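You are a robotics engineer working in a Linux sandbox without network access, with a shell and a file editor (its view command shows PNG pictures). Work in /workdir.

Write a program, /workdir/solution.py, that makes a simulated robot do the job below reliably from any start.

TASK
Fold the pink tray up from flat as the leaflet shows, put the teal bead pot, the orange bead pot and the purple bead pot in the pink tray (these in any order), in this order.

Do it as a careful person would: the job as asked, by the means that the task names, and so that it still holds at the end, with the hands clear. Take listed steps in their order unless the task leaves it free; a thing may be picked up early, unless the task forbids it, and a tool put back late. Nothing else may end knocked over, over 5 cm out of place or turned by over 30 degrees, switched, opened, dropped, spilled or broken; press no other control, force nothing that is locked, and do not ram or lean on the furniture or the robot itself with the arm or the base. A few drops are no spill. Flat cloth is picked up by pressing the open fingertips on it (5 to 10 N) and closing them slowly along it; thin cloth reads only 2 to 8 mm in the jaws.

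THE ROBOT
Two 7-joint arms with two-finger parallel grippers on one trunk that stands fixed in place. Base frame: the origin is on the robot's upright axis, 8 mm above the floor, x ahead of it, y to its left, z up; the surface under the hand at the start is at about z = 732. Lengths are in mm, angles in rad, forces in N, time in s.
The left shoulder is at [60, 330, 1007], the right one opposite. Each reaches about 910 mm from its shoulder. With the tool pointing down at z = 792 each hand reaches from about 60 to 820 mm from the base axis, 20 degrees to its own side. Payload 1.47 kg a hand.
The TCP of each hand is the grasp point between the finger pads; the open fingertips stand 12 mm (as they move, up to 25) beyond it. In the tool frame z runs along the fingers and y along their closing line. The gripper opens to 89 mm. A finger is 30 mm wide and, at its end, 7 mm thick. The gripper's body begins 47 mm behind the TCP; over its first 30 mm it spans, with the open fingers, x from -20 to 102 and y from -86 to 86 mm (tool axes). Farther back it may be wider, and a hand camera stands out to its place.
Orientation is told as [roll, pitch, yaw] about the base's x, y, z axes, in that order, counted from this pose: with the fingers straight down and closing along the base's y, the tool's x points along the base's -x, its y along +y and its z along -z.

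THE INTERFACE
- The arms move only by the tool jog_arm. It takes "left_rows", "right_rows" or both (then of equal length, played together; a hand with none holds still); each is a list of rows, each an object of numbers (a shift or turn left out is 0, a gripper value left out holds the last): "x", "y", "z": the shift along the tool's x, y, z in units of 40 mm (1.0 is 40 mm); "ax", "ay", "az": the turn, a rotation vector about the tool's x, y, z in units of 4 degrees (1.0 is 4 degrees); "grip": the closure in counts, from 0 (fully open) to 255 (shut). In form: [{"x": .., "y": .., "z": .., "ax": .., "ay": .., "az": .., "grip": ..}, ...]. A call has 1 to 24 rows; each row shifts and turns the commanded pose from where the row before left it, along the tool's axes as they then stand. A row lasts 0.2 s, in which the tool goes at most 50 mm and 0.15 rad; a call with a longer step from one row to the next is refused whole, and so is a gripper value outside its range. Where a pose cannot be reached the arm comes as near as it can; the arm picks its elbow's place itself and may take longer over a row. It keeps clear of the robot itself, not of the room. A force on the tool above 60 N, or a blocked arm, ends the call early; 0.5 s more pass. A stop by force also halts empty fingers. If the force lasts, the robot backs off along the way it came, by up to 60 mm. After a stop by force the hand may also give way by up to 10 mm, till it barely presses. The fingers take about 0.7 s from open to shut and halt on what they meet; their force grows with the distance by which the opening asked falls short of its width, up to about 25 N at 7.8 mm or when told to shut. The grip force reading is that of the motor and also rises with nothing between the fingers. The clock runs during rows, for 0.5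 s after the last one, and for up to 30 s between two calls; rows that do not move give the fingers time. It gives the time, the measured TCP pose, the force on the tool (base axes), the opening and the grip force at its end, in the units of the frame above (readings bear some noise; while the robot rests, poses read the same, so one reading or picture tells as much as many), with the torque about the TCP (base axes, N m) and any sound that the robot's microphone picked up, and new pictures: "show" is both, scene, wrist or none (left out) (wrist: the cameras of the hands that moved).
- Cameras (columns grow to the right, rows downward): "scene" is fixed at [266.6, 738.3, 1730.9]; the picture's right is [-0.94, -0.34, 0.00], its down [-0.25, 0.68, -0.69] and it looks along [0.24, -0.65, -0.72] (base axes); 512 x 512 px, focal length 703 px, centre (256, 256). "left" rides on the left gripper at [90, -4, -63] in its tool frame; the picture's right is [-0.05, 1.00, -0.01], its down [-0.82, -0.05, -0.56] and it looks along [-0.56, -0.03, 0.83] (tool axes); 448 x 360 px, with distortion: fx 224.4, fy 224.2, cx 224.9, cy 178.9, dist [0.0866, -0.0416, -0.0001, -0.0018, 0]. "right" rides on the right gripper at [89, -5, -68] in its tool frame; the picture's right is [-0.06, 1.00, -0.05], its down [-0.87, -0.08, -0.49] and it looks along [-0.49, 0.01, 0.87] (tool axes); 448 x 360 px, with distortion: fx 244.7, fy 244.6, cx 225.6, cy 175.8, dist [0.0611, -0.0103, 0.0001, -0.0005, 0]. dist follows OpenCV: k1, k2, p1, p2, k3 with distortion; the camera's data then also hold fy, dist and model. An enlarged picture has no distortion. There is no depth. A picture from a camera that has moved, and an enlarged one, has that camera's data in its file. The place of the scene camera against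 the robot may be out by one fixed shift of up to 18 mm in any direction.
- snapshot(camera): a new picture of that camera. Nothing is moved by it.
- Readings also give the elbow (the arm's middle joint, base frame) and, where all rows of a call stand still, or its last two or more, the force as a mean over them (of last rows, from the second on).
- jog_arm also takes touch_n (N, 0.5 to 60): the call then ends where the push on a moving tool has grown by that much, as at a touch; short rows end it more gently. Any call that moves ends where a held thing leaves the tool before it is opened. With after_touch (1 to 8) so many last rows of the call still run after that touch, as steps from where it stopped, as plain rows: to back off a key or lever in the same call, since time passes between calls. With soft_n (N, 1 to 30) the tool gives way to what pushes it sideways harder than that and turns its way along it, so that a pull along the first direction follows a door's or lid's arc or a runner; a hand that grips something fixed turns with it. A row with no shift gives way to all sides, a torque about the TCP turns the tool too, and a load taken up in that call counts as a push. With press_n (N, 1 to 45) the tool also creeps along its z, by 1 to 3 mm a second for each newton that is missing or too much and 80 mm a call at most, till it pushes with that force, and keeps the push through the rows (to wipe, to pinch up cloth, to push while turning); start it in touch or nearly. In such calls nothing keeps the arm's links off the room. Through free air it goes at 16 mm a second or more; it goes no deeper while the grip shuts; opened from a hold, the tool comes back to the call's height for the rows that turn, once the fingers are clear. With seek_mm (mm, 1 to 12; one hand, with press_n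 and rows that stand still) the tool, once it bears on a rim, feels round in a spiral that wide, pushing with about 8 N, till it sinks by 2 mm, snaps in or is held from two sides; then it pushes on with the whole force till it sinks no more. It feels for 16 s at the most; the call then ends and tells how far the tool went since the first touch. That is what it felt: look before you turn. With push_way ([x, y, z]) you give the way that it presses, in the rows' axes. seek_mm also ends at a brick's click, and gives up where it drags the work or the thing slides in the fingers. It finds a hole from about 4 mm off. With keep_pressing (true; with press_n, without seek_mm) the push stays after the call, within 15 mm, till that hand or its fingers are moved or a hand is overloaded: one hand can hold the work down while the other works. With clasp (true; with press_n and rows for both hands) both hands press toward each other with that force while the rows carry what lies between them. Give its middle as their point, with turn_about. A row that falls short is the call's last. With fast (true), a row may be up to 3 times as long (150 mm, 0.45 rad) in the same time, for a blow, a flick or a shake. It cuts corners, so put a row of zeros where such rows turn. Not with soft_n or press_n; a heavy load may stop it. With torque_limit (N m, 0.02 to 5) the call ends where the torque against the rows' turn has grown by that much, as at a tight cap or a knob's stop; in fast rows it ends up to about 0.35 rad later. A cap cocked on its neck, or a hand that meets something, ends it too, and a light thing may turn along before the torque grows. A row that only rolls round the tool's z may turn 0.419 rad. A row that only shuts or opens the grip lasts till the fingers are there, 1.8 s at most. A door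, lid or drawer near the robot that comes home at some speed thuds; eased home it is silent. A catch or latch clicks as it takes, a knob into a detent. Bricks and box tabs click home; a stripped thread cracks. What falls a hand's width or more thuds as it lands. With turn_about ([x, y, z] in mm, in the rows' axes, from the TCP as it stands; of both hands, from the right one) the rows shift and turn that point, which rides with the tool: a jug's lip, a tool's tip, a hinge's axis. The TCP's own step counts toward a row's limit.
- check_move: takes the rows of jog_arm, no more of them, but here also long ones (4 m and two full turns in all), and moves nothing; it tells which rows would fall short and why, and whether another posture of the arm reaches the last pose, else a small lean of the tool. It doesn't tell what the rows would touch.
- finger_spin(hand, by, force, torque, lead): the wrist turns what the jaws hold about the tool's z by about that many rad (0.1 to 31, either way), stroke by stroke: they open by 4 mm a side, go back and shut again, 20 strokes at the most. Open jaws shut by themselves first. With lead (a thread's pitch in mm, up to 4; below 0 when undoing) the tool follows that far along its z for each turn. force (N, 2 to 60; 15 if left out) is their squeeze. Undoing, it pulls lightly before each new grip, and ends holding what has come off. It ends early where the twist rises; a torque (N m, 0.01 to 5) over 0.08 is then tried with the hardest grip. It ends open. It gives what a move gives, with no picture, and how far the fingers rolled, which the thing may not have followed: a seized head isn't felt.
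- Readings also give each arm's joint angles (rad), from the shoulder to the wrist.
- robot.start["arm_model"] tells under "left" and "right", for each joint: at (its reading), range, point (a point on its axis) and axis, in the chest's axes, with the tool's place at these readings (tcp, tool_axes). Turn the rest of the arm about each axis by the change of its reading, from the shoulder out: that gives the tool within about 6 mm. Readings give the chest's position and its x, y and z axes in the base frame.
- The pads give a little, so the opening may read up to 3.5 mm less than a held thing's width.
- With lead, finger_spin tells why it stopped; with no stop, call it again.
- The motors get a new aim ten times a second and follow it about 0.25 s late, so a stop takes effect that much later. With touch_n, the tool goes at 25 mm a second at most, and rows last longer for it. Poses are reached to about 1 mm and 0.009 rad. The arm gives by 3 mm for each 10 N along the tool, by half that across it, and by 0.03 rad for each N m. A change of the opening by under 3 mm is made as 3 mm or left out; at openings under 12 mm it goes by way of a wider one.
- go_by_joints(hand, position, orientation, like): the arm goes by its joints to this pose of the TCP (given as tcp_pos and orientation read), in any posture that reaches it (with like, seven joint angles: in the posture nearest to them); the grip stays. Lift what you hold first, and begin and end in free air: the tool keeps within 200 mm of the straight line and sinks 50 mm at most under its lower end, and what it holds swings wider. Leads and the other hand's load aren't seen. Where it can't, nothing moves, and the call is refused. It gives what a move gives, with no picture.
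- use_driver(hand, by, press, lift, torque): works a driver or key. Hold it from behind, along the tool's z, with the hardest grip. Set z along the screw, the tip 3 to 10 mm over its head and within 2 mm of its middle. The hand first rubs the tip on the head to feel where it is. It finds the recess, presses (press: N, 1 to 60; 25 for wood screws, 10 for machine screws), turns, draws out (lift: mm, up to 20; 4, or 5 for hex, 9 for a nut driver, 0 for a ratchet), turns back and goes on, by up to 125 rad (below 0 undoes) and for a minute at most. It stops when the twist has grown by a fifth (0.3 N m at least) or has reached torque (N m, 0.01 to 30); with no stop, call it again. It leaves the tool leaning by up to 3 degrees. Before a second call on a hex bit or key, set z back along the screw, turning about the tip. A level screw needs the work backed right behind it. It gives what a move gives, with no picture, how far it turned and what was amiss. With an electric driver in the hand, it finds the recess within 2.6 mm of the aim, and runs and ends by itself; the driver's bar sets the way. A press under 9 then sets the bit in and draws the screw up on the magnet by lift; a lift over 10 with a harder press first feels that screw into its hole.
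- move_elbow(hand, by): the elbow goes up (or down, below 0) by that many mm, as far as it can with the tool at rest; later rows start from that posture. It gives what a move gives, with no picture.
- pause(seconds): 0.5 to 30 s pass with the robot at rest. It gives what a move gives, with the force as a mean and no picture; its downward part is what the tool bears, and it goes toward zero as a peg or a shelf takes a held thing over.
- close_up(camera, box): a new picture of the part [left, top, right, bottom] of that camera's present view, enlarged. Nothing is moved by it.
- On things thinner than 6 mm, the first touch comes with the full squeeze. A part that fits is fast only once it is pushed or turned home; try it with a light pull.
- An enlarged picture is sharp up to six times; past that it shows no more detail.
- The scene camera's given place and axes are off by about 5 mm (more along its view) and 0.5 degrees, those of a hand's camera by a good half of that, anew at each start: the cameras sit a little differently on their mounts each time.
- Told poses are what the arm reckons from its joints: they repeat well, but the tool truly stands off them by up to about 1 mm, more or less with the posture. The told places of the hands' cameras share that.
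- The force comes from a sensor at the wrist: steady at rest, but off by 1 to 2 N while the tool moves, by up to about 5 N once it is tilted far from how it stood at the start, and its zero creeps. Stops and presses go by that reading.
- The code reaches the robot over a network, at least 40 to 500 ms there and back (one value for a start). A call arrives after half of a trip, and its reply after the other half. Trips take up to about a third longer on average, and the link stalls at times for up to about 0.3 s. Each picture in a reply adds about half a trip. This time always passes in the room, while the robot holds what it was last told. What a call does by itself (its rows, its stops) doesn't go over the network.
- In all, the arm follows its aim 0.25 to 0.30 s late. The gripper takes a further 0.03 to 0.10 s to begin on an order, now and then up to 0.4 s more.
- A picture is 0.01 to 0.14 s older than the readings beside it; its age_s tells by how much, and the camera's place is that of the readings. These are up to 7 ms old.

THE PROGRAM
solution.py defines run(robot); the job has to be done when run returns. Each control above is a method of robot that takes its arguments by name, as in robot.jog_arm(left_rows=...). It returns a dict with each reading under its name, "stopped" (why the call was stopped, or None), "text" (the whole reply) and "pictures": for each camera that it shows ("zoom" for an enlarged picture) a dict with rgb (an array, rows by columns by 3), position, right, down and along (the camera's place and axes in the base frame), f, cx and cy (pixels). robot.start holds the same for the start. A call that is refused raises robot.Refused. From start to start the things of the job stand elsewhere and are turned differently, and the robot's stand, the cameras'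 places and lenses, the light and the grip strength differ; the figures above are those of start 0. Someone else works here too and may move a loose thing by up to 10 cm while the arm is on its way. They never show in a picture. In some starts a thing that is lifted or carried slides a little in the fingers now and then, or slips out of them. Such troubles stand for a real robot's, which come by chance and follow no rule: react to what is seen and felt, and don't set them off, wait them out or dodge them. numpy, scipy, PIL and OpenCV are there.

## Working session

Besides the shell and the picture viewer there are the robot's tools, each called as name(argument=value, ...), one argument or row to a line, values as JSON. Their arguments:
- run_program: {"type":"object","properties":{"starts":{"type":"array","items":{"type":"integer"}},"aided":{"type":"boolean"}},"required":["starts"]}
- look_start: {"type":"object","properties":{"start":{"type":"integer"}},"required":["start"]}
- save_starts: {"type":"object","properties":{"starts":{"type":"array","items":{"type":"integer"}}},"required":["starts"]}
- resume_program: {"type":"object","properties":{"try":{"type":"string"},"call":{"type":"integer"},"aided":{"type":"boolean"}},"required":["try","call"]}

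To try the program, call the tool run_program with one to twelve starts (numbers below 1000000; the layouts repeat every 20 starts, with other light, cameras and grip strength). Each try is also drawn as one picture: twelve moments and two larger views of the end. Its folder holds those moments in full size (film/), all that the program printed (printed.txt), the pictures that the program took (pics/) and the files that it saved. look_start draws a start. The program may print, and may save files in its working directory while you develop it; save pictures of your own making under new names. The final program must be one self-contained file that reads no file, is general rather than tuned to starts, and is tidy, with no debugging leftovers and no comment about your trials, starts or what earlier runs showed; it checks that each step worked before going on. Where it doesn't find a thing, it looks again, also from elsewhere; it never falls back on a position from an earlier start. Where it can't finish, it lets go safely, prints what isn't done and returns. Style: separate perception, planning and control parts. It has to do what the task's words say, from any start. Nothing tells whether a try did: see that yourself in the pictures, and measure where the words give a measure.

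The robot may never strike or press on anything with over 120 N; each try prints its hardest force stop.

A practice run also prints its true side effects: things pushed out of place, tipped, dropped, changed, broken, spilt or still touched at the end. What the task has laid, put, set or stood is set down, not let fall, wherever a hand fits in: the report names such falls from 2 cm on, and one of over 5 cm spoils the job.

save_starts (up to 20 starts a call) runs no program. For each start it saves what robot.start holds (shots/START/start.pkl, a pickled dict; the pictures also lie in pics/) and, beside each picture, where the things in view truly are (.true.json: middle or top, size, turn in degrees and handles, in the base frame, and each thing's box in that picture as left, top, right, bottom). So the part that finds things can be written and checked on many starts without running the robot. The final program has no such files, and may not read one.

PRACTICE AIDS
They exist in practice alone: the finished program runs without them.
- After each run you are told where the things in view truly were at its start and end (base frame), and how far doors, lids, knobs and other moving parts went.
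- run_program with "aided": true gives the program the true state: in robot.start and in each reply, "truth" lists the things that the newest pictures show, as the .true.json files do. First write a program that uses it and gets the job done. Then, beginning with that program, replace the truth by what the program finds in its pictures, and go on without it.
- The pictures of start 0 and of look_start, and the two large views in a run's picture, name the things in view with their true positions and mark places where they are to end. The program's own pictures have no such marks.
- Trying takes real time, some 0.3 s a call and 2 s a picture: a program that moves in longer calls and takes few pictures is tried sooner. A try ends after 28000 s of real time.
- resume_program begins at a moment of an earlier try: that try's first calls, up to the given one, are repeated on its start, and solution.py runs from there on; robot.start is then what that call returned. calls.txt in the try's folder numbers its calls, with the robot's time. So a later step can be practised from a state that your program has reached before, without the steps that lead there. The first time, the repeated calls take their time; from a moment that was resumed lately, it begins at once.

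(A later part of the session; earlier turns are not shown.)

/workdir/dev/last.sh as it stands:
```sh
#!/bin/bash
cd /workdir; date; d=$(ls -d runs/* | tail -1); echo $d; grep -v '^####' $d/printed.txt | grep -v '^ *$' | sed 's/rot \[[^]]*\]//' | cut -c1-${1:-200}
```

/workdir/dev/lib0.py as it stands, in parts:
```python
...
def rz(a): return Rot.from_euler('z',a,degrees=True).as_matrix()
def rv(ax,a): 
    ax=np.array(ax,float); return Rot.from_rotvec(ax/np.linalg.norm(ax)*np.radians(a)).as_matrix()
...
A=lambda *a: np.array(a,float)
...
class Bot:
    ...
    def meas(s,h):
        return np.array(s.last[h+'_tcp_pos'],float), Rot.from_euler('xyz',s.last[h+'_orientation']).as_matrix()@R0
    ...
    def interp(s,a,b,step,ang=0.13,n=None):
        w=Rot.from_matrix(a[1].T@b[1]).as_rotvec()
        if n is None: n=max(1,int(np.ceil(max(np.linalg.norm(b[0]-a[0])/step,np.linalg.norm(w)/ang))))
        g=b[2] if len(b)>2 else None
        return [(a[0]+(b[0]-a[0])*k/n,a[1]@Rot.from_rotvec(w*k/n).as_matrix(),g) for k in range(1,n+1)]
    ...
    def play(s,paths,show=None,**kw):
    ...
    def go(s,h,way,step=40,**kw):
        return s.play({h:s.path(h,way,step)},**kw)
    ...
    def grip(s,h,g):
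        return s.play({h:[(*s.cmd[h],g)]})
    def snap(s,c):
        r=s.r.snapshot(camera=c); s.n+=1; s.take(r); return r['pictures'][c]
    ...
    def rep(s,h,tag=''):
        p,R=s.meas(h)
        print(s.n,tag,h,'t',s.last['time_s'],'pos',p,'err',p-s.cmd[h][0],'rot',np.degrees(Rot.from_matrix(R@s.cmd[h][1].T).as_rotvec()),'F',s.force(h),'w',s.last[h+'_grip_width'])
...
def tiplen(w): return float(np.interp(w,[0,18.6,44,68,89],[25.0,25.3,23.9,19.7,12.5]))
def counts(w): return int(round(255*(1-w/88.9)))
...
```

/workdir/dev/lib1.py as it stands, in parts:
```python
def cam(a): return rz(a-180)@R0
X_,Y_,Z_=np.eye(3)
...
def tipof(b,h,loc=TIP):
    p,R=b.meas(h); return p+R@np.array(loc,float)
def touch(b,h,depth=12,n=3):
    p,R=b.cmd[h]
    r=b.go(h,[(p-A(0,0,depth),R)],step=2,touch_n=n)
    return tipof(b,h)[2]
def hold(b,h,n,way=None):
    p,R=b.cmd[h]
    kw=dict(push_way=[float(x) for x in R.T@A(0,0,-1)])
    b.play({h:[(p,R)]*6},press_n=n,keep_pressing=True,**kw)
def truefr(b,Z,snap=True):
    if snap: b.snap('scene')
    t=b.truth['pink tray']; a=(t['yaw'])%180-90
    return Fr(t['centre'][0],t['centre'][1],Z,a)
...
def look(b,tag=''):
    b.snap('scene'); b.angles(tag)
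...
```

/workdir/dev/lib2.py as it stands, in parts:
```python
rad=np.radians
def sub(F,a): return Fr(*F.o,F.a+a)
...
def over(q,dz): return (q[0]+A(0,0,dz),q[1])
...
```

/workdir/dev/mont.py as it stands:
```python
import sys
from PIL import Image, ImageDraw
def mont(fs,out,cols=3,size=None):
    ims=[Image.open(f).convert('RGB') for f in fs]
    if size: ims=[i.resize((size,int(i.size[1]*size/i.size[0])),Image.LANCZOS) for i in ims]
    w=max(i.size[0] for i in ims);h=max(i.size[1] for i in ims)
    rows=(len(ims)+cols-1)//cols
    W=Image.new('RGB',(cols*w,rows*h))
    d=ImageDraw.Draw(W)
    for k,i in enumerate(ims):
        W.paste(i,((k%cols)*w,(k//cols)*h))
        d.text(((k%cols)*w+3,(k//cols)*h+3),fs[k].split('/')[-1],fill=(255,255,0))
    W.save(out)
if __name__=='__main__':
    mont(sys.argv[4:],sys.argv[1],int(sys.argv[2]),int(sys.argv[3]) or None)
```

View /workdir/dev/m.png

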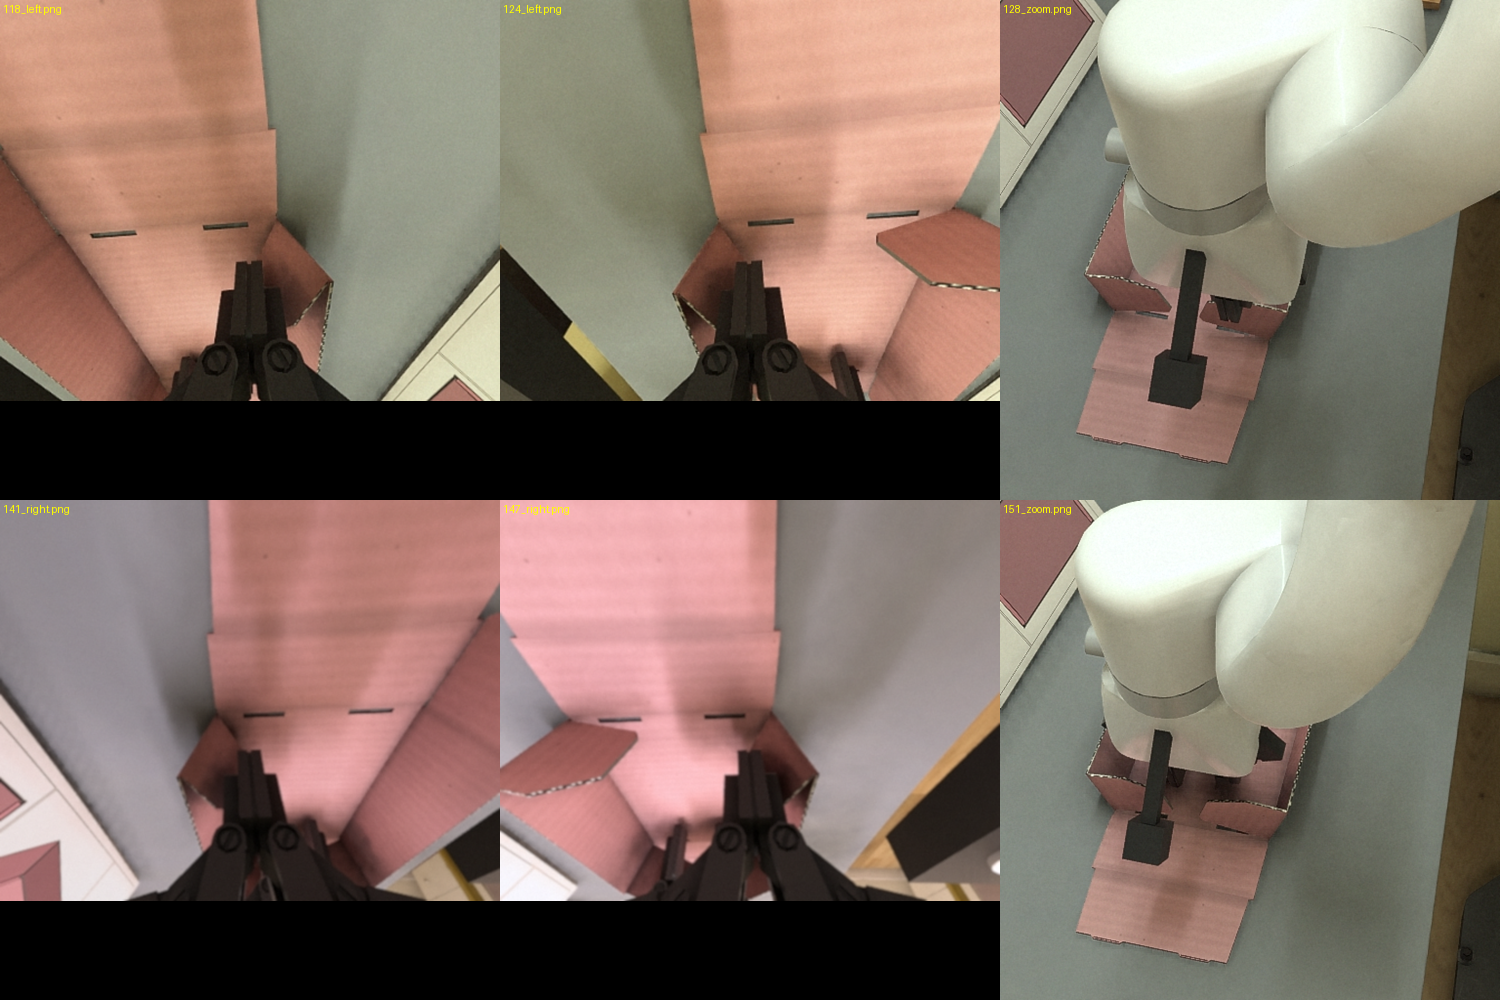

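```bash
cd /workdir && cat >> dev/lib2.py <<'EOF'
def peel_end(b,h,o,F,Z):
    sg=1 if h=='left' else -1
    hold(b,o,4); b.rep(o,'light')
    F=truefr(b,Z); E=sub(F,-90*sg); L=94; f2=A(15,27,23.0); f1=A(15,-27,23.0)
    b.joints(h,*E((-214,0,90),cam(0))[:2])
    b.go(h,[E((-214,0,6),cam(0),g=counts(50))],step=20)
    touch(b,h); z=tipof(b,h,f1)[2]-Z; print('z',z)
    O=lambda rho,psi,phi: rv(Y_,-phi)@rz(psi)@rv(X_,rho)@cam(0)
    def a1(hh,adv,rho,psi): return E((-96-L+adv,27,z+hh),O(rho,psi,0),f1)
    def a2(hh,adv,rho,psi,phi,d=5): return E((-96-np.sqrt(L*L-hh*hh)+adv,-27,z+hh),O(rho,psi,phi),f2-A(0,0,d))
    b.go(h,[a1(-.7,-4,-.5,-2.5),a1(-.7,3.5,-.5,-2.5)],step=2); b.rep(h); look(b)
    for seq in ([a1(.3,4,.5,-2.5),a1(2,4.5,2,-2.5),a1(4,5,4,-2.5),a1(6,5,6,-2.5),a1(8,5.2,7,-2.5),a1(8,5.2,7,0),a1(8,5.2,7,2.5)],
                [a2(12,8,7,2.5,8),a2(17,8,6,2.5,16),a2(22,8,4,2.5,24),a2(27,8,2,2.5,30),a2(34,8,0,2.5,30),a2(42,8,0,0,30)]):
        b.play({h:seq}); b.rep(h); look(b)
    hold(b,o,22)
    S=lambda a:L*np.sin(rad(a))
    b.go(h,[a2(S(a),7,0,0,phi,d) for a,phi,d in ((40,30,10),(55,30,18),(65,25,22),(78,12,25),(90,0,25))],step=12); b.rep(h,'up'); look(b); b.snap(h)
    b.go(h,[a2(S(a),7,0,0,phi,d) for a,phi,d in ((65,25,22),(40,30,12))]+[a2(S(40),-15,0,0,30,12),E((-180,0,120),cam(0))],step=15); look(b,'free')
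def roll(b,h,F,Z):
    sg=1 if h=='left' else -1
    F=truefr(b,Z); E=sub(F,-90*sg); R=cam(90*sg); w=36
    def at(x,z,w): return E((x-w/2,0,z),R,A(0,0,tiplen(w)),counts(w))
    b.joints(h,*at(-190,120,w)[:2])
    b.go(h,[at(-190,120,w),at(-190,45,w)],step=25)
    b.go(h,[at(-165,52,w),at(-135,68,w),at(-103,76,w)],step=10); b.rep(h,'up'); look(b)
    T=A(-93.5,47)
    def c(g,r): g=rad(g); return T+r*A(np.sin(g),np.cos(g))+3.25*A(-np.cos(g),np.sin(g))
    b.go(h,[at(c(g,31)[0]-4.5,c(g,31)[1],w) for g in (15,30,45,60)],step=6); b.rep(h,60); look(b); b.snap(h)
    b.go(h,[at(c(g,32)[0]-4.5,c(g,32)[1],w) for g in (75,90)],step=6); b.rep(h,90); look(b); b.snap(h)
    for gs in ((105,120,135),(145,155,165)):
        b.go(h,[at(*c(g,np.interp(g,[90,165],[28,37])),min(w,c(g,np.interp(g,[90,165],[28,37]))[0]+98)) for g in gs],step=4); b.rep(h,gs[-1]); look(b); b.snap(h)
    b.go(h,[at(-90.3,10,6.5)[:2]+(255,)],step=2); b.grip(h,255); b.rep(h,'shut'); look(b); b.snap(h)
    b.grip(h,counts(20)); b.go(h,[over(b.cmd[h],90)]); look(b,'free'); b.snap(h)
EOF
cat > dev/e20.py <<'EOF'
def main(robot):
    b=Bot(robot); b.scene=b.snap('scene')
    Z=742; F=truefr(b,Z,False)
    b.cmd['left']=b.meas('left')
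    peel_end(b,'right','left',F,Z); roll(b,'right',F,Z)
EOF
cat dev/lib0.py dev/lib1.py dev/lib2.py dev/e20.py > solution.py
```

```text
(no output)
```

resume_program(
  try="030_start4",
  call=120,
  aided=true,
)

```text
start 4: the program ran to its end; ended at 322 s after 33 calls; force stops 0; side effects: gift tray is still touched; gift tray right front ear is still touched; gift tray right back ear is still touched; picture: runs/031_start4/film.png
truly, at the start (base frame, mm): pink tray middle [485.0, 154.0, 743.0], turned -90.0 degrees; bead pot middle [376.0, -142.0, 773.0], turned -54.0 degrees; pink tray inside top [489.0, 154.0, 744.0], turned -90.0 degrees; bead pot middle [452.0, -140.0, 773.0], turned -89.0 degrees; bead pot middle [544.0, -145.0, 773.0], turned -119.0 degrees; pot board middle [456.0, -133.0, 748.0], turned -90.0 degrees; pink tray front wall middle [403.0, 154.0, 743.0], turned to -0.0 degrees (shut 90.0, open 0.0); pink tray left front ear middle [404.0, 273.0, 743.0], turned to -0.0 degrees (shut 90.0, open 0.0); pink tray left outer wall middle [484.0, 273.0, 743.0], turned to 0.0 degrees (shut 90.0, open 0.0); pink tray right front ear middle [405.0, 35.0, 743.0], turned to -0.0 degrees (shut 90.0, open 0.0); pink tray back wall middle [566.0, 154.0, 743.0], turned to -0.0 degrees (shut 90.0, open 0.0); pink tray right outer wall middle [485.0, 35.0, 743.0], turned to 0.0 degrees (shut 90.0, open 0.0); pink tray left wall top middle [484.0, 298.0, 743.0], turned to -0.0 degrees (shut 90.0, open 0.0); pink tray right wall top middle [485.0, 10.0, 743.0], turned to -0.0 degrees (shut 90.0, open 0.0); pink tray left inner wall middle [484.0, 323.0, 743.0], turned to -0.0 degrees (shut 90.0, open 0.0); pink tray left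 back ear middle [564.0, 273.0, 743.0], turned to 0.0 degrees (shut 90.0, open 0.0)
truly, at the end (base frame, mm): pink tray middle [458.0, 198.0, 743.0], turned -89.0 degrees; pink tray inside top [462.0, 198.0, 744.0], turned -89.0 degrees; bead pot middle [452.0, -140.0, 773.0], turned -89.0 degrees; pink tray right front ear middle [417.0, 112.0, 771.0], turned to 109.9 degrees (shut 90.0, open 0.0); pink tray right back ear middle [498.0, 113.0, 769.0], turned to 107.2 degrees (shut 90.0, open 0.0); pink tray left back ear middle [494.0, 294.0, 769.0], turned to 84.4 degrees (shut 90.0, open 0.0); pink tray right outer wall middle [460.0, 79.0, 743.0], turned to 0.0 degrees (shut 90.0, open 0.0); pink tray left front ear middle [416.0, 293.0, 771.0], turned to 84.7 degrees (shut 90.0, open 0.0); pink tray left outer wall middle [456.0, 317.0, 743.0], turned to 0.1 degrees (shut 90.0, open 0.0); pink tray right wall top middle [460.0, 54.0, 743.0], turned to -0.0 degrees (shut 90.0, open 0.0); pink tray back wall middle [521.0, 199.0, 766.0], turned to 79.3 degrees (shut 90.0, open 0.0); pink tray front wall middle [393.0, 197.0, 766.0], turned to 73.1 degrees (shut 90.0, open 0.0); pink tray left wall top middle [456.0, 342.0, 743.0], turned to -0.0 degrees (shut 90.0, open 0.0); pink tray right inner wall middle [461.0, 29.0, 743.0], turned to 0.0 degrees (shut 90.0, open 0.0); pink tray left inner wall middle [455.0, 367.0, 743.0], turned to -0.0 degrees (shut 90.0, open 0.0); pot board middle [456.0, -133.0, 748.0], turned -90.0 degrees
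truly, parts that move: pink tray front wall turns from 90 (shut) to 0 (open) degrees: -0 at the start, -0 to 74.7 on the way, 73.1 at the end; pink tray left front ear turns from 90 (shut) to 0 (open) degrees: -0 at the start, -0.1 to 154.7 on the way, 84.7 at the end; pink tray left outer wall turns from 90 (shut) to 0 (open) degrees: 0 at the start, 0 to 0.1 on the way, 0.1 at the end; pink tray right front ear turns from 90 (shut) to 0 (open) degrees: -0 at the start, -0.1 to 154.9 on the way, 109.9 at the end; pink tray back wall turns from 90 (shut) to 0 (open) degrees: -0 at the start, -0 to 79.3 on the way, 79.3 at the end; pink tray right outer wall turns from 90 (shut) to 0 (open) degrees: 0 at the start, 0 to 0 on the way, 0 at the end; pink tray left wall top turns from 90 (shut) to 0 (open) degrees: -0 at the start, -0 to -0 on the way, -0 at the end; pink tray right wall top turns from 90 (shut) to 0 (open) degrees: -0 at the start, -0 to -0 on the way, -0 at the end
```

```bash
cd /workdir && dev/last.sh | cut -c1-150; d=$(ls -d runs/* | tail -1); tail -1 $d/calls.txt; python3 dev/mont.py dev/m.png 4 400 $(ls $d/pics/*.png | grep -v scene)
```

```text
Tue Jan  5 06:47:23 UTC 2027
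runs/031_start4
2 light left t 269.5 pos [457.3 253.2 771.3] err [-0.7  0.2  0.6]  F [0.1 0.  4.2] w 30.0
stopped 6 stopped in row 1 (left hand): the held thing left the tool; the commanded pose is now the measured one
z 6.430045979984698
7  right t 280.8 pos [459.9  -4.4 771.2] err [-0.76  0.24  0.24]  F [-0.2 -0.4  0.3] w 50.2
    8  [458.0, 198.0, 743.0] -89.0 0 bw=69 fw=71 lbe=84 lfe=85 rbe=82 rfe=85
9  right t 283.9 pos [464.5  -0.2 776.2] err [-0.19  0.21  0.23]  F [-0.4 -0.3  0. ] w 50.2
    10  [458.0, 198.0, 743.0] -89.0 0 bw=69 fw=71 lbe=84 lfe=85 rbe=82 rfe=85
11  right t 286.8 pos [461.4   4.5 798.8] err [0.01 0.56 0.28]  F [-0.1 -0.4  0.1] w 50.2
    12  [457.0, 198.0, 743.0] -89.0 0 bw=69 fw=71 lbe=84 lfe=85 rbe=82 rfe=85
14 up right t 293.0 pos [459.9  93.8 841. ] err [ 0.08 -0.22  0.57]  F [-0.2 -0.1  0.3] w 50.2
    15  [457.0, 198.0, 743.0] -89.0 0 bw=69 fw=71 lbe=84 lfe=85 rbe=82 rfe=85
    18 free [458.0, 198.0, 743.0] -89.0 0 bw=69 fw=71 lbe=84 lfe=85 rbe=82 rfe=85
22 up right t 307.9 pos [459.3  77.3 842.2] err [-0.81  0.28 -0.14]  F [ 0.  -0.2 -0.2] w 36.1
    23  [458.0, 198.0, 743.0] -89.0 0 bw=69 fw=71 lbe=84 lfe=85 rbe=82 rfe=85
24 60 right t 311.1 pos [459.  107.7 831.8] err [-0.58  0.46  0.14]  F [-0.4 -0.2  0.3] w 36.1
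    25  [458.0, 198.0, 743.0] -89.0 0 bw=69 fw=71 lbe=84 lfe=85 rbe=82 rfe=85
27 90 right t 314.3 pos [459.4 114.2 816.8] err [-0.07  0.19  0.21]  F [-0.1 -0.2  0.1] w 36.1
    28  [458.0, 198.0, 743.0] -89.0 0 bw=69 fw=71 lbe=84 lfe=85 rbe=82 rfe=85
30 135 right t 318.4 pos [458.3 115.8 793.3] err [-1.14  0.58  0.97]  F [-2.2  0.5  2.2] w 31.5
    31  [458.0, 198.0, 743.0] -89.0 0 bw=74 fw=73 lbe=84 lfe=85 rbe=101 rfe=104
33 SHORT right t 321.9 pos [456.2 114.4 785.7] err [-3.36  5.78  6.32]  F [-5.1  3.   9.9] w 23.9
r_force: 11.5
right_joint angles: [0.792, 0.637, 0.054, 1.693, -0.03, 0.805, 0.831]
right_elbow: [210.1, -174.0, 1210.9]
right joints allow a turn about the tool's z of: [2.793, -4.363]
chest position: [-0.7, -0.1, 1007.2]
chest axes: [[1.0, 0.0, 0.0007], [0.0, 1.0, 0.0001], [-0.0007, -0.0001, 1.0]]
153 321.9 s jog_arm
```

```bash
cd /workdir && cat >> dev/lib2.py <<'EOF'
def touch(b,h,depth=12,n=3):
    p,R=b.cmd[h]
    for k in range(3):
        r=b.go(h,[(p-A(0,0,depth),R)],step=2,touch_n=n)
        if 'left the tool' not in (r['stopped'] or ''): break
    return tipof(b,h)[2]
EOF
cat dev/lib0.py dev/lib1.py dev/lib2.py dev/e20.py > solution.py
```

```text
(no output)
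```

resume_program(
  try="030_start4",
  call=120,
  aided=true,
)

```text
start 4: the program ran to its end; ended at 334 s after 43 calls; force stops 0; side effects: gift tray is still touched; picture: runs/032_start4/film.png
truly, at the start (base frame, mm): pink tray middle [485.0, 154.0, 743.0], turned -90.0 degrees; bead pot middle [376.0, -142.0, 773.0], turned -54.0 degrees; pink tray inside top [489.0, 154.0, 744.0], turned -90.0 degrees; bead pot middle [452.0, -140.0, 773.0], turned -89.0 degrees; bead pot middle [544.0, -145.0, 773.0], turned -119.0 degrees; pot board middle [456.0, -133.0, 748.0], turned -90.0 degrees; pink tray front wall middle [403.0, 154.0, 743.0], turned to -0.0 degrees (shut 90.0, open 0.0); pink tray left front ear middle [404.0, 273.0, 743.0], turned to -0.0 degrees (shut 90.0, open 0.0); pink tray left outer wall middle [484.0, 273.0, 743.0], turned to 0.0 degrees (shut 90.0, open 0.0); pink tray right front ear middle [405.0, 35.0, 743.0], turned to -0.0 degrees (shut 90.0, open 0.0); pink tray back wall middle [566.0, 154.0, 743.0], turned to -0.0 degrees (shut 90.0, open 0.0); pink tray right outer wall middle [485.0, 35.0, 743.0], turned to 0.0 degrees (shut 90.0, open 0.0); pink tray left wall top middle [484.0, 298.0, 743.0], turned to -0.0 degrees (shut 90.0, open 0.0); pink tray right wall top middle [485.0, 10.0, 743.0], turned to -0.0 degrees (shut 90.0, open 0.0); pink tray left inner wall middle [484.0, 323.0, 743.0], turned to -0.0 degrees (shut 90.0, open 0.0); pink tray left back ear middle [564.0, 273.0, 743.0], turned to 0.0 degrees (shut 90.0, open 0.0)
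truly, at the end (base frame, mm): pink tray middle [457.0, 210.0, 743.0], turned -89.0 degrees; bead pot middle [376.0, -142.0, 773.0], turned -54.0 degrees; pink tray inside top [461.0, 210.0, 744.0], turned -89.0 degrees; pink tray right inner wall middle [459.0, 106.0, 816.0], turned to 1.5 degrees (shut 90.0, open 0.0); pink tray left back ear middle [504.0, 307.0, 775.0], turned to 84.3 degrees (shut 90.0, open 0.0); pink tray left front ear middle [409.0, 305.0, 774.0], turned to 84.5 degrees (shut 90.0, open 0.0); pink tray right wall top middle [459.0, 108.0, 791.0], turned to 2.3 degrees (shut 90.0, open 0.0); pink tray left outer wall middle [455.0, 329.0, 743.0], turned to 0.0 degrees (shut 90.0, open 0.0); pink tray back wall middle [528.0, 211.0, 763.0], turned to 58.7 degrees (shut 90.0, open 0.0); pink tray front wall middle [388.0, 209.0, 764.0], turned to 61.9 degrees (shut 90.0, open 0.0); pink tray right outer wall middle [459.0, 111.0, 766.0], turned to 82.5 degrees (shut 90.0, open 0.0); pink tray right front ear middle [413.0, 117.0, 774.0], turned to 92.5 degrees (shut 90.0, open 0.0); pink tray left wall top middle [455.0, 354.0, 743.0], turned to -0.0 degrees (shut 90.0, open 0.0); pink tray right back ear middle [507.0, 119.0, 775.0], turned to 92.0 degrees (shut 90.0, open 0.0); pink tray left inner wall middle [454.0, 379.0, 743.0], turned to -0.0 degrees (shut 90.0, open 0.0); gift tray leaflet middle [730.0, 208.0, 875.0], turned -94.0 degrees
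truly, parts that move: pink tray front wall turns from 90 (shut) to 0 (open) degrees: -0 at the start, -0 to 70.8 on the way, 61.9 at the end; pink tray left front ear turns from 90 (shut) to 0 (open) degrees: -0 at the start, -0 to 84.7 on the way, 84.5 at the end; pink tray left outer wall turns from 90 (shut) to 0 (open) degrees: 0 at the start, 0 to 0.1 on the way, 0 at the end; pink tray right front ear turns from 90 (shut) to 0 (open) degrees: -0 at the start, -0 to 158.6 on the way, 92.5 at the end; pink tray back wall turns from 90 (shut) to 0 (open) degrees: -0 at the start, -0 to 68.9 on the way, 58.7 at the end; pink tray right outer wall turns from 90 (shut) to 0 (open) degrees: 0 at the start, 0 to 142.2 on the way, 82.5 at the end; pink tray left wall top turns from 90 (shut) to 0 (open) degrees: -0 at the start, -0 to -0 on the way, -0 at the end; pink tray right wall top turns from 90 (shut) to 0 (open) degrees: -0 at the start, -0 to 14 on the way, 2.3 at the end
```

```bash
cd /workdir && dev/last.sh | cut -c1-150| sed 's/lbe=84 lfe=85//'; d=$(ls -d runs/* | tail -1); tail -1 $d/calls.txt; python3 dev/mont.py dev/m.png 4 400 $(ls $d/pics/*.png | grep -v scene)
```

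```text
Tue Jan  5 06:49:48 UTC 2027
runs/032_start4
2 light left t 269.5 pos [457.3 253.2 771.3] err [-0.7  0.2  0.6]  F [ 0.3 -0.2  4.1] w 30.0
z 0.05705742146074044
7  right t 282.2 pos [461.1  -8.8 765.3] err [ 0.44 -4.16  0.71]  F [ 0.  -7.3  3.8] w 50.5
    8  [458.0, 201.0, 743.0] -89.0 0 bw=69 fw=71  rbe=82 rfe=85
9  right t 285.5 pos [465.   -3.2 769.3] err [ 0.31 -2.79 -0.3 ]  F [ 0.4 -4.9  0.5] w 50.5
    10  [457.0, 207.0, 743.0] -89.0 0 bw=69 fw=71 lbe=84 lfe=84 rbe=82 rfe=84 riw=2 row=3 rwt=2
11  right t 288.4 pos [460.8   4.5 792.2] err [-0.59  0.56  0.05]  F [ 0.  -1.1 -0.3] w 50.2
    12  [457.0, 210.0, 743.0] -89.0 0 bw=69 fw=71 lbe=84 lfe=84 rbe=82 rfe=84 riw=9 row=15 rwt=10
14 up right t 294.5 pos [458.9  93.8 834.2] err [-0.92 -0.22  0.14]  F [-0.4 -0.9  0.5] w 50.2
    15  [457.0, 210.0, 743.0] -89.0 0 bw=69 fw=71 lbe=84 lfe=84 rbe=87 rfe=87 riw=4 row=84 rwt=5
    18 free [457.0, 210.0, 743.0] -89.0 0 bw=69 fw=71 lbe=84 lfe=84 rbe=82 rfe=85 riw=1 rwt=1
22 up right t 309.2 pos [459.1  89.3 842.4] err [-0.01  0.28  0.06]  F [-0.2 -0.9  0. ] w 36.1
    23  [457.0, 210.0, 743.0] -89.0 0 bw=69 fw=71 lbe=84 lfe=84 rbe=92 rfe=92 riw=5 row=91 rwt=6
24 60 right t 312.4 pos [458.6 119.2 832.2] err [ 0.02 -0.04  0.54]  F [-0.8 -0.8  1.4] w 36.1
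    25  [457.0, 210.0, 743.0] -89.0 0 bw=69 fw=71 lbe=84 lfe=84 rbe=132 rfe=135 riw=12 row=107 rwt=13
27 90 right t 315.5 pos [458.7 126.6 818.9] err [0.23 0.59 2.31]  F [-0.1 -0.5  3. ] w 36.1
    28  [457.0, 210.0, 743.0] -89.0 0 bw=64 fw=66 lbe=84 lfe=84 rbe=148 rfe=151 riw=8 row=122 rwt=11
30 135 right t 319.6 pos [459.3 128.  796.4] err [0.86 0.78 4.07]  F [ 0.2 -0.8  4. ] w 30.4
    31  [457.0, 210.0, 743.0] -89.0 0 bw=45 fw=46 lbe=84 lfe=84 rbe=157 rfe=158 riw=2 row=140 rwt=2
33 165 right t 323.1 pos [458.7 121.8 782.9] err [0.14 1.18 3.52]  F [-1.1 -1.4  6.8] w 16.7
    34  [457.0, 210.0, 743.0] -89.0 0 bw=43 fw=44 lbe=84 lfe=84 rbe=158 rfe=159 riw=2 row=142 rwt=2
37 shut right t 327.3 pos [458.3 115.7 777.3] err [-0.33 -0.76  0.2 ]  F [ 0.1 -1.4  1.3] w 0.0
    38  [457.0, 210.0, 743.0] -89.0 0 bw=47 fw=48 lbe=84 lfe=84 rbe=149 rfe=150 riw=2 row=132 rwt=2
    42 free [457.0, 210.0, 743.0] -89.0 0 bw=59 fw=62 lbe=84 lfe=84 rbe=92 rfe=93 riw=2 row=82 rwt=2
163 333.1 s snapshot
```

```bash
cd /workdir && ls && ls dev && cat dev/lib0.py dev/lib1.py dev/lib2.py
```

```text
dev
pics
runs
shots
solution.py
start0
e1.py
e10.py
e11.py
e12.py
e13.py
e14.py
e15.py
e16.py
e17.py
e18.py
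e19.py
e2.py
e20.py
e3.py
e4.py
e5.py
e6.py
e7.py
e8.py
e9.py
last.sh
lib0.py
lib1.py
lib2.py
m.png
mont.py
scenes0.png
scenes1.png
top.py
truth.py
import numpy as np, json, cv2
from scipy.spatial.transform import Rotation as Rot
R0=np.diag([-1.,1,-1])
def rz(a): return Rot.from_euler('z',a,degrees=True).as_matrix()
def rv(ax,a): 
    ax=np.array(ax,float); return Rot.from_rotvec(ax/np.linalg.norm(ax)*np.radians(a)).as_matrix()
def down(yaw): return rz(yaw)@R0
A=lambda *a: np.array(a,float)
np.set_printoptions(precision=2,suppress=True,linewidth=200)
class Bot:
    def __init__(s,robot):
        s.r=robot; s.last=robot.start; s.cmd={h:s.meas(h) for h in ('left','right')}; s.n=0
        s.truth={}
        s.take(robot.start)
    def meas(s,h):
        return np.array(s.last[h+'_tcp_pos'],float), Rot.from_euler('xyz',s.last[h+'_orientation']).as_matrix()@R0
    def force(s,h): return np.array(s.last[h+'_ft_force'])
    def take(s,r):
        for t in r.get('truth') or []:
            t['t']=s.n
            s.truth[t['name'].replace('pink tray ','')]=t
    def rows(s,h,poses):
        p,R=s.cmd[h]; out=[]
        for q in poses:
            d=R.T@(q[0]-p)/40; w=np.degrees(Rot.from_matrix(R.T@q[1]).as_rotvec())/4
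            row=dict(x=d[0],y=d[1],z=d[2],ax=w[0],ay=w[1],az=w[2])
            row={k:float(v) for k,v in row.items()}
            if len(q)>2 and q[2] is not None: row['grip']=int(q[2])
            out.append(row); p,R=q[0],q[1]
        return out
    def interp(s,a,b,step,ang=0.13,n=None):
        w=Rot.from_matrix(a[1].T@b[1]).as_rotvec()
        if n is None: n=max(1,int(np.ceil(max(np.linalg.norm(b[0]-a[0])/step,np.linalg.norm(w)/ang))))
        g=b[2] if len(b)>2 else None
        return [(a[0]+(b[0]-a[0])*k/n,a[1]@Rot.from_rotvec(w*k/n).as_matrix(),g) for k in range(1,n+1)]
    def path(s,h,way,step=40):
        a=s.cmd[h]; out=[]
        for b in way:
            out+=s.interp(a,b,step); a=b
        return out
    def play(s,paths,show=None,**kw):
        n=max(len(p) for p in paths.values())
        paths={h:list(p)+[p[-1]]*(n-len(p)) for h,p in paths.items()}
        for i in range(0,n,24):
            args={h+'_rows':s.rows(h,p[i:i+24]) for h,p in paths.items()}
            if show and i+24>=n: args['show']=show
            r=s.r.jog_arm(**args,**kw); s.last=r; s.n+=1
            if 'show' in args: s.take(r)
            for h,p in paths.items(): s.cmd[h]=p[i:i+24][-1][:2]
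            if 'sound' in r['text'] or 'click' in r['text']: print('SOUND',[l for l in r['text'].split('\n') if 'sound' in l or 'click' in l])
            if r['stopped']:
                if 'as much as was asked' not in r['stopped']: print('stopped',s.n,r['stopped'])
                for h in paths: s.cmd[h]=s.meas(h)
                break
        return r
    def go(s,h,way,step=40,**kw):
        return s.play({h:s.path(h,way,step)},**kw)
    def turn(s,h,p,y0,y1,g=None):
        n=int(abs(y1-y0)/8)+1; p0=s.cmd[h][0]
        return [(p0+(p-p0)*k/n,down(y0+(y1-y0)*k/n),g) for k in range(1,n+1)]
    def grip(s,h,g):
        return s.play({h:[(*s.cmd[h],g)]})
    def snap(s,c):
        r=s.r.snapshot(camera=c); s.n+=1; s.take(r); return r['pictures'][c]
    def zoom(s,c,box):
        r=s.r.close_up(camera=c,box=[int(b) for b in box]); s.n+=1; s.take(r); return r['pictures']['zoom']
    def zoom_at(s,p,half):
        c=s.scene
        d=np.array(p)-c['position']; z=d@c['along']; u=c['cx']+c['f']*(d@c['right'])/z; v=c['cy']+c['f']*(d@c['down'])/z; k=half*c['f']/z
        u=np.clip(u,k,512-k); v=np.clip(v,k,512-k)
        return s.zoom('scene',[u-k,v-k,u+k,v+k])
    def rep(s,h,tag=''):
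        p,R=s.meas(h)
        print(s.n,tag,h,'t',s.last['time_s'],'pos',p,'err',p-s.cmd[h][0],'rot',np.degrees(Rot.from_matrix(R@s.cmd[h][1].T).as_rotvec()),'F',s.force(h),'w',s.last[h+'_grip_width'])
    def angles(s,tag=''):
        ab=lambda k:''.join(w[0] for w in k.split())
        t=s.truth.get('pink tray',{})
        print('   ',s.n,tag,t.get('centre'),t.get('yaw'),t.get('tilt'),' '.join(f"{ab(k)}={v['now']:.0f}" for k,v in sorted(s.truth.items()) if 'now' in v and v['t']>=s.n and abs(v['now'])>0.4))
class Kin:
    def __init__(s,start,h):
        m=start['arm_model'][h]; s.h=h
        s.at=np.array(m['at']); s.rng=np.array(m['range']); s.pt=np.array(m['point']); s.ax=np.array(m['axis']); s.ax/=np.linalg.norm(s.ax,axis=1)[:,None]
        s.tcp=np.array(m['tcp']); s.T=Rot.from_matrix(np.array(m['tool_axes']).T).as_matrix(); s.chest=np.array(start['chest position'])
        s.sh=s.pt[0]+s.chest
    def fk(s,q):
        R=np.eye(3); t=s.chest.copy(); P=[];X=[]
        Rs=Rot.from_rotvec(s.ax*(np.array(q)-s.at)[:,None]).as_matrix()
        for i in range(7):
            P.append(R@s.pt[i]+t); X.append(R@s.ax[i])
            t=t+R@(s.pt[i]-Rs[i]@s.pt[i]); R=R@Rs[i]
        return R@s.tcp+t,R@s.T,np.array(P),np.array(X)
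    def ik(s,p,R,q3=0.):
        az=np.arctan2(*(p-s.sh)[1::-1]); sg=1 if s.h=='right' else -1
        cam=np.arctan2(R[1,0],R[0,0])
        q=np.array([sg*az-q3,0.2,q3,2.1,0,0.9,-sg*((cam-az+np.pi)%(2*np.pi)-np.pi)])
        for it in range(100):
            pp,RR,P,X=s.fk(q)
            e=np.r_[(p-pp)/300,Rot.from_matrix(R@RR.T).as_rotvec()]
            if np.linalg.norm(e)<1e-4: break
            J=np.r_[np.cross(X,pp-P).T/300,X.T]; J[:,2]=0
            dq=J.T@np.linalg.solve(J@J.T+1e-3*np.eye(6),e)
            q+=dq*min(1,0.3/np.abs(dq).max())
        return q,np.linalg.norm(e)
def _joints(s,h,p,R,q3=0.):
    q,e=Kin(s.r.start if 'arm_model' in s.r.start else MODEL,h).ik(p,R,q3)
    r=s.r.go_by_joints(hand=h,position=[float(x) for x in p],orientation=[float(x) for x in Rot.from_matrix(R@R0).as_euler('xyz')],like=[float(x) for x in q])
    s.last=r; s.n+=1; s.cmd[h]=(p,R)
    if r['stopped']: print('joints',h,r['stopped'])
Bot.joints=_joints
def tiplen(w): return float(np.interp(w,[0,18.6,44,68,89],[25.0,25.3,23.9,19.7,12.5]))
def counts(w): return int(round(255*(1-w/88.9)))
def pose_pt(R,local,world): return (np.array(world,float)-R@np.array(local,float),R)
def _sync(s,h):
    s.cmd[h]=s.meas(h)
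Bot.sync=_sync
def cam(a): return rz(a-180)@R0
X_,Y_,Z_=np.eye(3)
TIP=A(0,0,24.7)
class Fr:
    def __init__(s,x,y,z,a): s.o=A(x,y,z); s.a=a; s.R=rz(a)
    def __call__(s,p,R,loc=TIP,g=None):
        RR=s.R@R
        return (s.o+s.R@np.array(p,float)-RR@np.array(loc,float),RR,g)
    def inv(s,p): return s.R.T@(np.array(p)-s.o)
def tipof(b,h,loc=TIP):
    p,R=b.meas(h); return p+R@np.array(loc,float)
def touch(b,h,depth=12,n=3):
    p,R=b.cmd[h]
    r=b.go(h,[(p-A(0,0,depth),R)],step=2,touch_n=n)
    return tipof(b,h)[2]
def hold(b,h,n,way=None):
    p,R=b.cmd[h]
    kw=dict(push_way=[float(x) for x in R.T@A(0,0,-1)])
    b.play({h:[(p,R)]*6},press_n=n,keep_pressing=True,**kw)
def truefr(b,Z,snap=True):
    if snap: b.snap('scene')
    t=b.truth['pink tray']; a=(t['yaw'])%180-90
    return Fr(t['centre'][0],t['centre'][1],Z,a)
def both(b,L,R,step=40,**kw):
    pl,pr=[],[]; a,c=b.cmd['left'],b.cmd['right']
    for l,r in zip(L,R):
        n=max(len(b.interp(a,l,step)),len(b.interp(c,r,step)))
        pl+=b.interp(a,l,step,n=n); pr+=b.interp(c,r,step,n=n); a,c=l,r
    return b.play({'left':pl,'right':pr},**kw)
def look(b,tag=''):
    b.snap('scene'); b.angles(tag)
class Short(Exception): pass
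_play=Bot.play
def play2(s,paths,show=None,tol=8,**kw):
    r=_play(s,paths,show,**kw)
    if r['stopped'] and 'touch_n' not in kw: raise Short()
    for h in paths:
        if np.linalg.norm(s.meas(h)[0]-s.cmd[h][0])>tol and 'press_n' not in kw:
            s.rep(h,'SHORT'); print(r['text'][-300:]); raise Short()
    return r
Bot.play=play2
def chk(b,h,way,tag=''):
    r=b.r.check_move(**{h+'_rows':b.rows(h,way)}); b.n+=1
    print('chk',tag,r['text'][:400].replace('\n',' | ')); return r
def run(robot):
    try: main(robot)
    except Short: pass
    print(' '*2500)
rad=np.radians
def sub(F,a): return Fr(*F.o,F.a+a)
def crease_path(F,y,th0,th1,w=0,p0=42):
    # wall on the -x side of F
    out=[]; lead=A(15,0,tiplen(w)-0.3)
    for th in np.linspace(th0,th1,int((th1-th0)/9)+2):
        phi=np.interp(th,[48,150],[p0,8]); c,s=np.cos(rad(th)),np.sin(rad(th))
        d=np.interp(th,[25,45,150],[10,14,10]); R=rv(Y_,-phi)@cam(0)
        r,loc=(46,lead-A(0,0,d)) if th+phi<90 else (46-d,lead)
        out.append(F((-58.5-r*c-.75*s,y,.75+r*s-.75*c),R,loc))
    return out
def hold_base(b,h,F,x,y=62,w=35,n=22):
    sg=1 if h=='left' else -1
    R=rv(X_,-12*sg)@cam(90*sg); loc=A(15,0,tiplen(w))
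    b.joints(h,*F((x,sg*(y+15),90),R,loc)[:2])
    b.go(h,[F((x,sg*(y+15),90),R,loc,counts(w))]*3+[F((x,sg*(y+15),12),R,loc)],step=15)
    touch(b,h,16,5); hold(b,h,n); b.rep(h,'hold')
def unhold(b,h):
    b.sync(h); p,R=b.cmd[h]
    _play(b,{h:b.path(h,[(p+A(0,0,20),R)],5)}); b.sync(h)
    b.go(h,[(p+A(0,0,25),R)],step=5); b.sync(h)
    b.go(h,[(p+A(0,0,110),R)])
def ear_path(F,sx,sy,th1=165,z=26):
    R=rv(X_,-10*sy)@cam(90*sy); out=[]
    hinge=A(sx*58.5,sy*93,z)
    for th in [-15]+list(np.linspace(0,th1,16)):
        c,s=np.cos(rad(th)),np.sin(rad(th))
        e=A(-sx*s,sy*c,0); n=A(sx*c,sy*s,0)
        off=12.5*abs(n[0])+15*abs(n[1])+.75
        out.append(F(hinge+30*e+off*n,R))
    return out
def over(q,dz): return (q[0]+A(0,0,dz),q[1])
def ear_path(F,sx,sy,th1=160,z=27,wall=75):
    R=rv(X_,-10*sy)@cam(90*sy); out=[]
    hinge=A(sx*(58.5+38*np.cos(rad(wall))),sy*94,z)
    for th in [-20]+list(np.linspace(0,th1,16)):
        c,s=np.cos(rad(th)),np.sin(rad(th))
        e=A(-sx*s,sy*c,0); n=A(sx*c,sy*s,0)
        off=11*abs(n[0])+15*abs(n[1])+.75
        out.append(F(hinge+28*e+off*n,R))
    return out
def ear(b,h,F,sx,sy,**k):
    P=ear_path(F,sx,sy,**k)
    b.go(h,[(*over(P[0],50),255)]); b.go(h,[P[0]]+P[1:],step=15); b.rep(h,'ear'); b.snap(h); look(b)
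    b.go(h,P[::-1][:8]+[over(P[-8],50)],step=15); look(b,'free')
def peel_end(b,h,o,F,Z):
    sg=1 if h=='left' else -1
    hold(b,o,4); b.rep(o,'light')
    F=truefr(b,Z); E=sub(F,-90*sg); L=94; f2=A(15,27,23.0); f1=A(15,-27,23.0)
    b.joints(h,*E((-214,0,90),cam(0))[:2])
    b.go(h,[E((-214,0,6),cam(0),g=counts(50))],step=20)
    touch(b,h); z=tipof(b,h,f1)[2]-Z; print('z',z)
    O=lambda rho,psi,phi: rv(Y_,-phi)@rz(psi)@rv(X_,rho)@cam(0)
    def a1(hh,adv,rho,psi): return E((-96-L+adv,27,z+hh),O(rho,psi,0),f1)
    def a2(hh,adv,rho,psi,phi,d=5): return E((-96-np.sqrt(L*L-hh*hh)+adv,-27,z+hh),O(rho,psi,phi),f2-A(0,0,d))
    b.go(h,[a1(-.7,-4,-.5,-2.5),a1(-.7,3.5,-.5,-2.5)],step=2); b.rep(h); look(b)
    for seq in ([a1(.3,4,.5,-2.5),a1(2,4.5,2,-2.5),a1(4,5,4,-2.5),a1(6,5,6,-2.5),a1(8,5.2,7,-2.5),a1(8,5.2,7,0),a1(8,5.2,7,2.5)],
                [a2(12,8,7,2.5,8),a2(17,8,6,2.5,16),a2(22,8,4,2.5,24),a2(27,8,2,2.5,30),a2(34,8,0,2.5,30),a2(42,8,0,0,30)]):
        b.play({h:seq}); b.rep(h); look(b)
    hold(b,o,22)
    S=lambda a:L*np.sin(rad(a))
    b.go(h,[a2(S(a),7,0,0,phi,d) for a,phi,d in ((40,30,10),(55,30,18),(65,25,22),(78,12,25),(90,0,25))],step=12); b.rep(h,'up'); look(b); b.snap(h)
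    b.go(h,[a2(S(a),7,0,0,phi,d) for a,phi,d in ((65,25,22),(40,30,12))]+[a2(S(40),-15,0,0,30,12),E((-180,0,120),cam(0))],step=15); look(b,'free')
def roll(b,h,F,Z):
    sg=1 if h=='left' else -1
    F=truefr(b,Z); E=sub(F,-90*sg); R=cam(90*sg); w=36
    def at(x,z,w): return E((x-w/2,0,z),R,A(0,0,tiplen(w)),counts(w))
    b.joints(h,*at(-190,120,w)[:2])
    b.go(h,[at(-190,120,w),at(-190,45,w)],step=25)
    b.go(h,[at(-165,52,w),at(-135,68,w),at(-103,76,w)],step=10); b.rep(h,'up'); look(b)
    T=A(-93.5,47)
    def c(g,r): g=rad(g); return T+r*A(np.sin(g),np.cos(g))+3.25*A(-np.cos(g),np.sin(g))
    b.go(h,[at(c(g,31)[0]-4.5,c(g,31)[1],w) for g in (15,30,45,60)],step=6); b.rep(h,60); look(b); b.snap(h)
    b.go(h,[at(c(g,32)[0]-4.5,c(g,32)[1],w) for g in (75,90)],step=6); b.rep(h,90); look(b); b.snap(h)
    for gs in ((105,120,135),(145,155,165)):
        b.go(h,[at(*c(g,np.interp(g,[90,165],[28,37])),min(w,c(g,np.interp(g,[90,165],[28,37]))[0]+98)) for g in gs],step=4); b.rep(h,gs[-1]); look(b); b.snap(h)
    b.go(h,[at(-90.3,10,6.5)[:2]+(255,)],step=2); b.grip(h,255); b.rep(h,'shut'); look(b); b.snap(h)
    b.grip(h,counts(20)); b.go(h,[over(b.cmd[h],90)]); look(b,'free'); b.snap(h)
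def touch(b,h,depth=12,n=3):
    p,R=b.cmd[h]
    for k in range(3):
        r=b.go(h,[(p-A(0,0,depth),R)],step=2,touch_n=n)
        if 'left the tool' not in (r['stopped'] or ''): break
    return tipof(b,h)[2]
```

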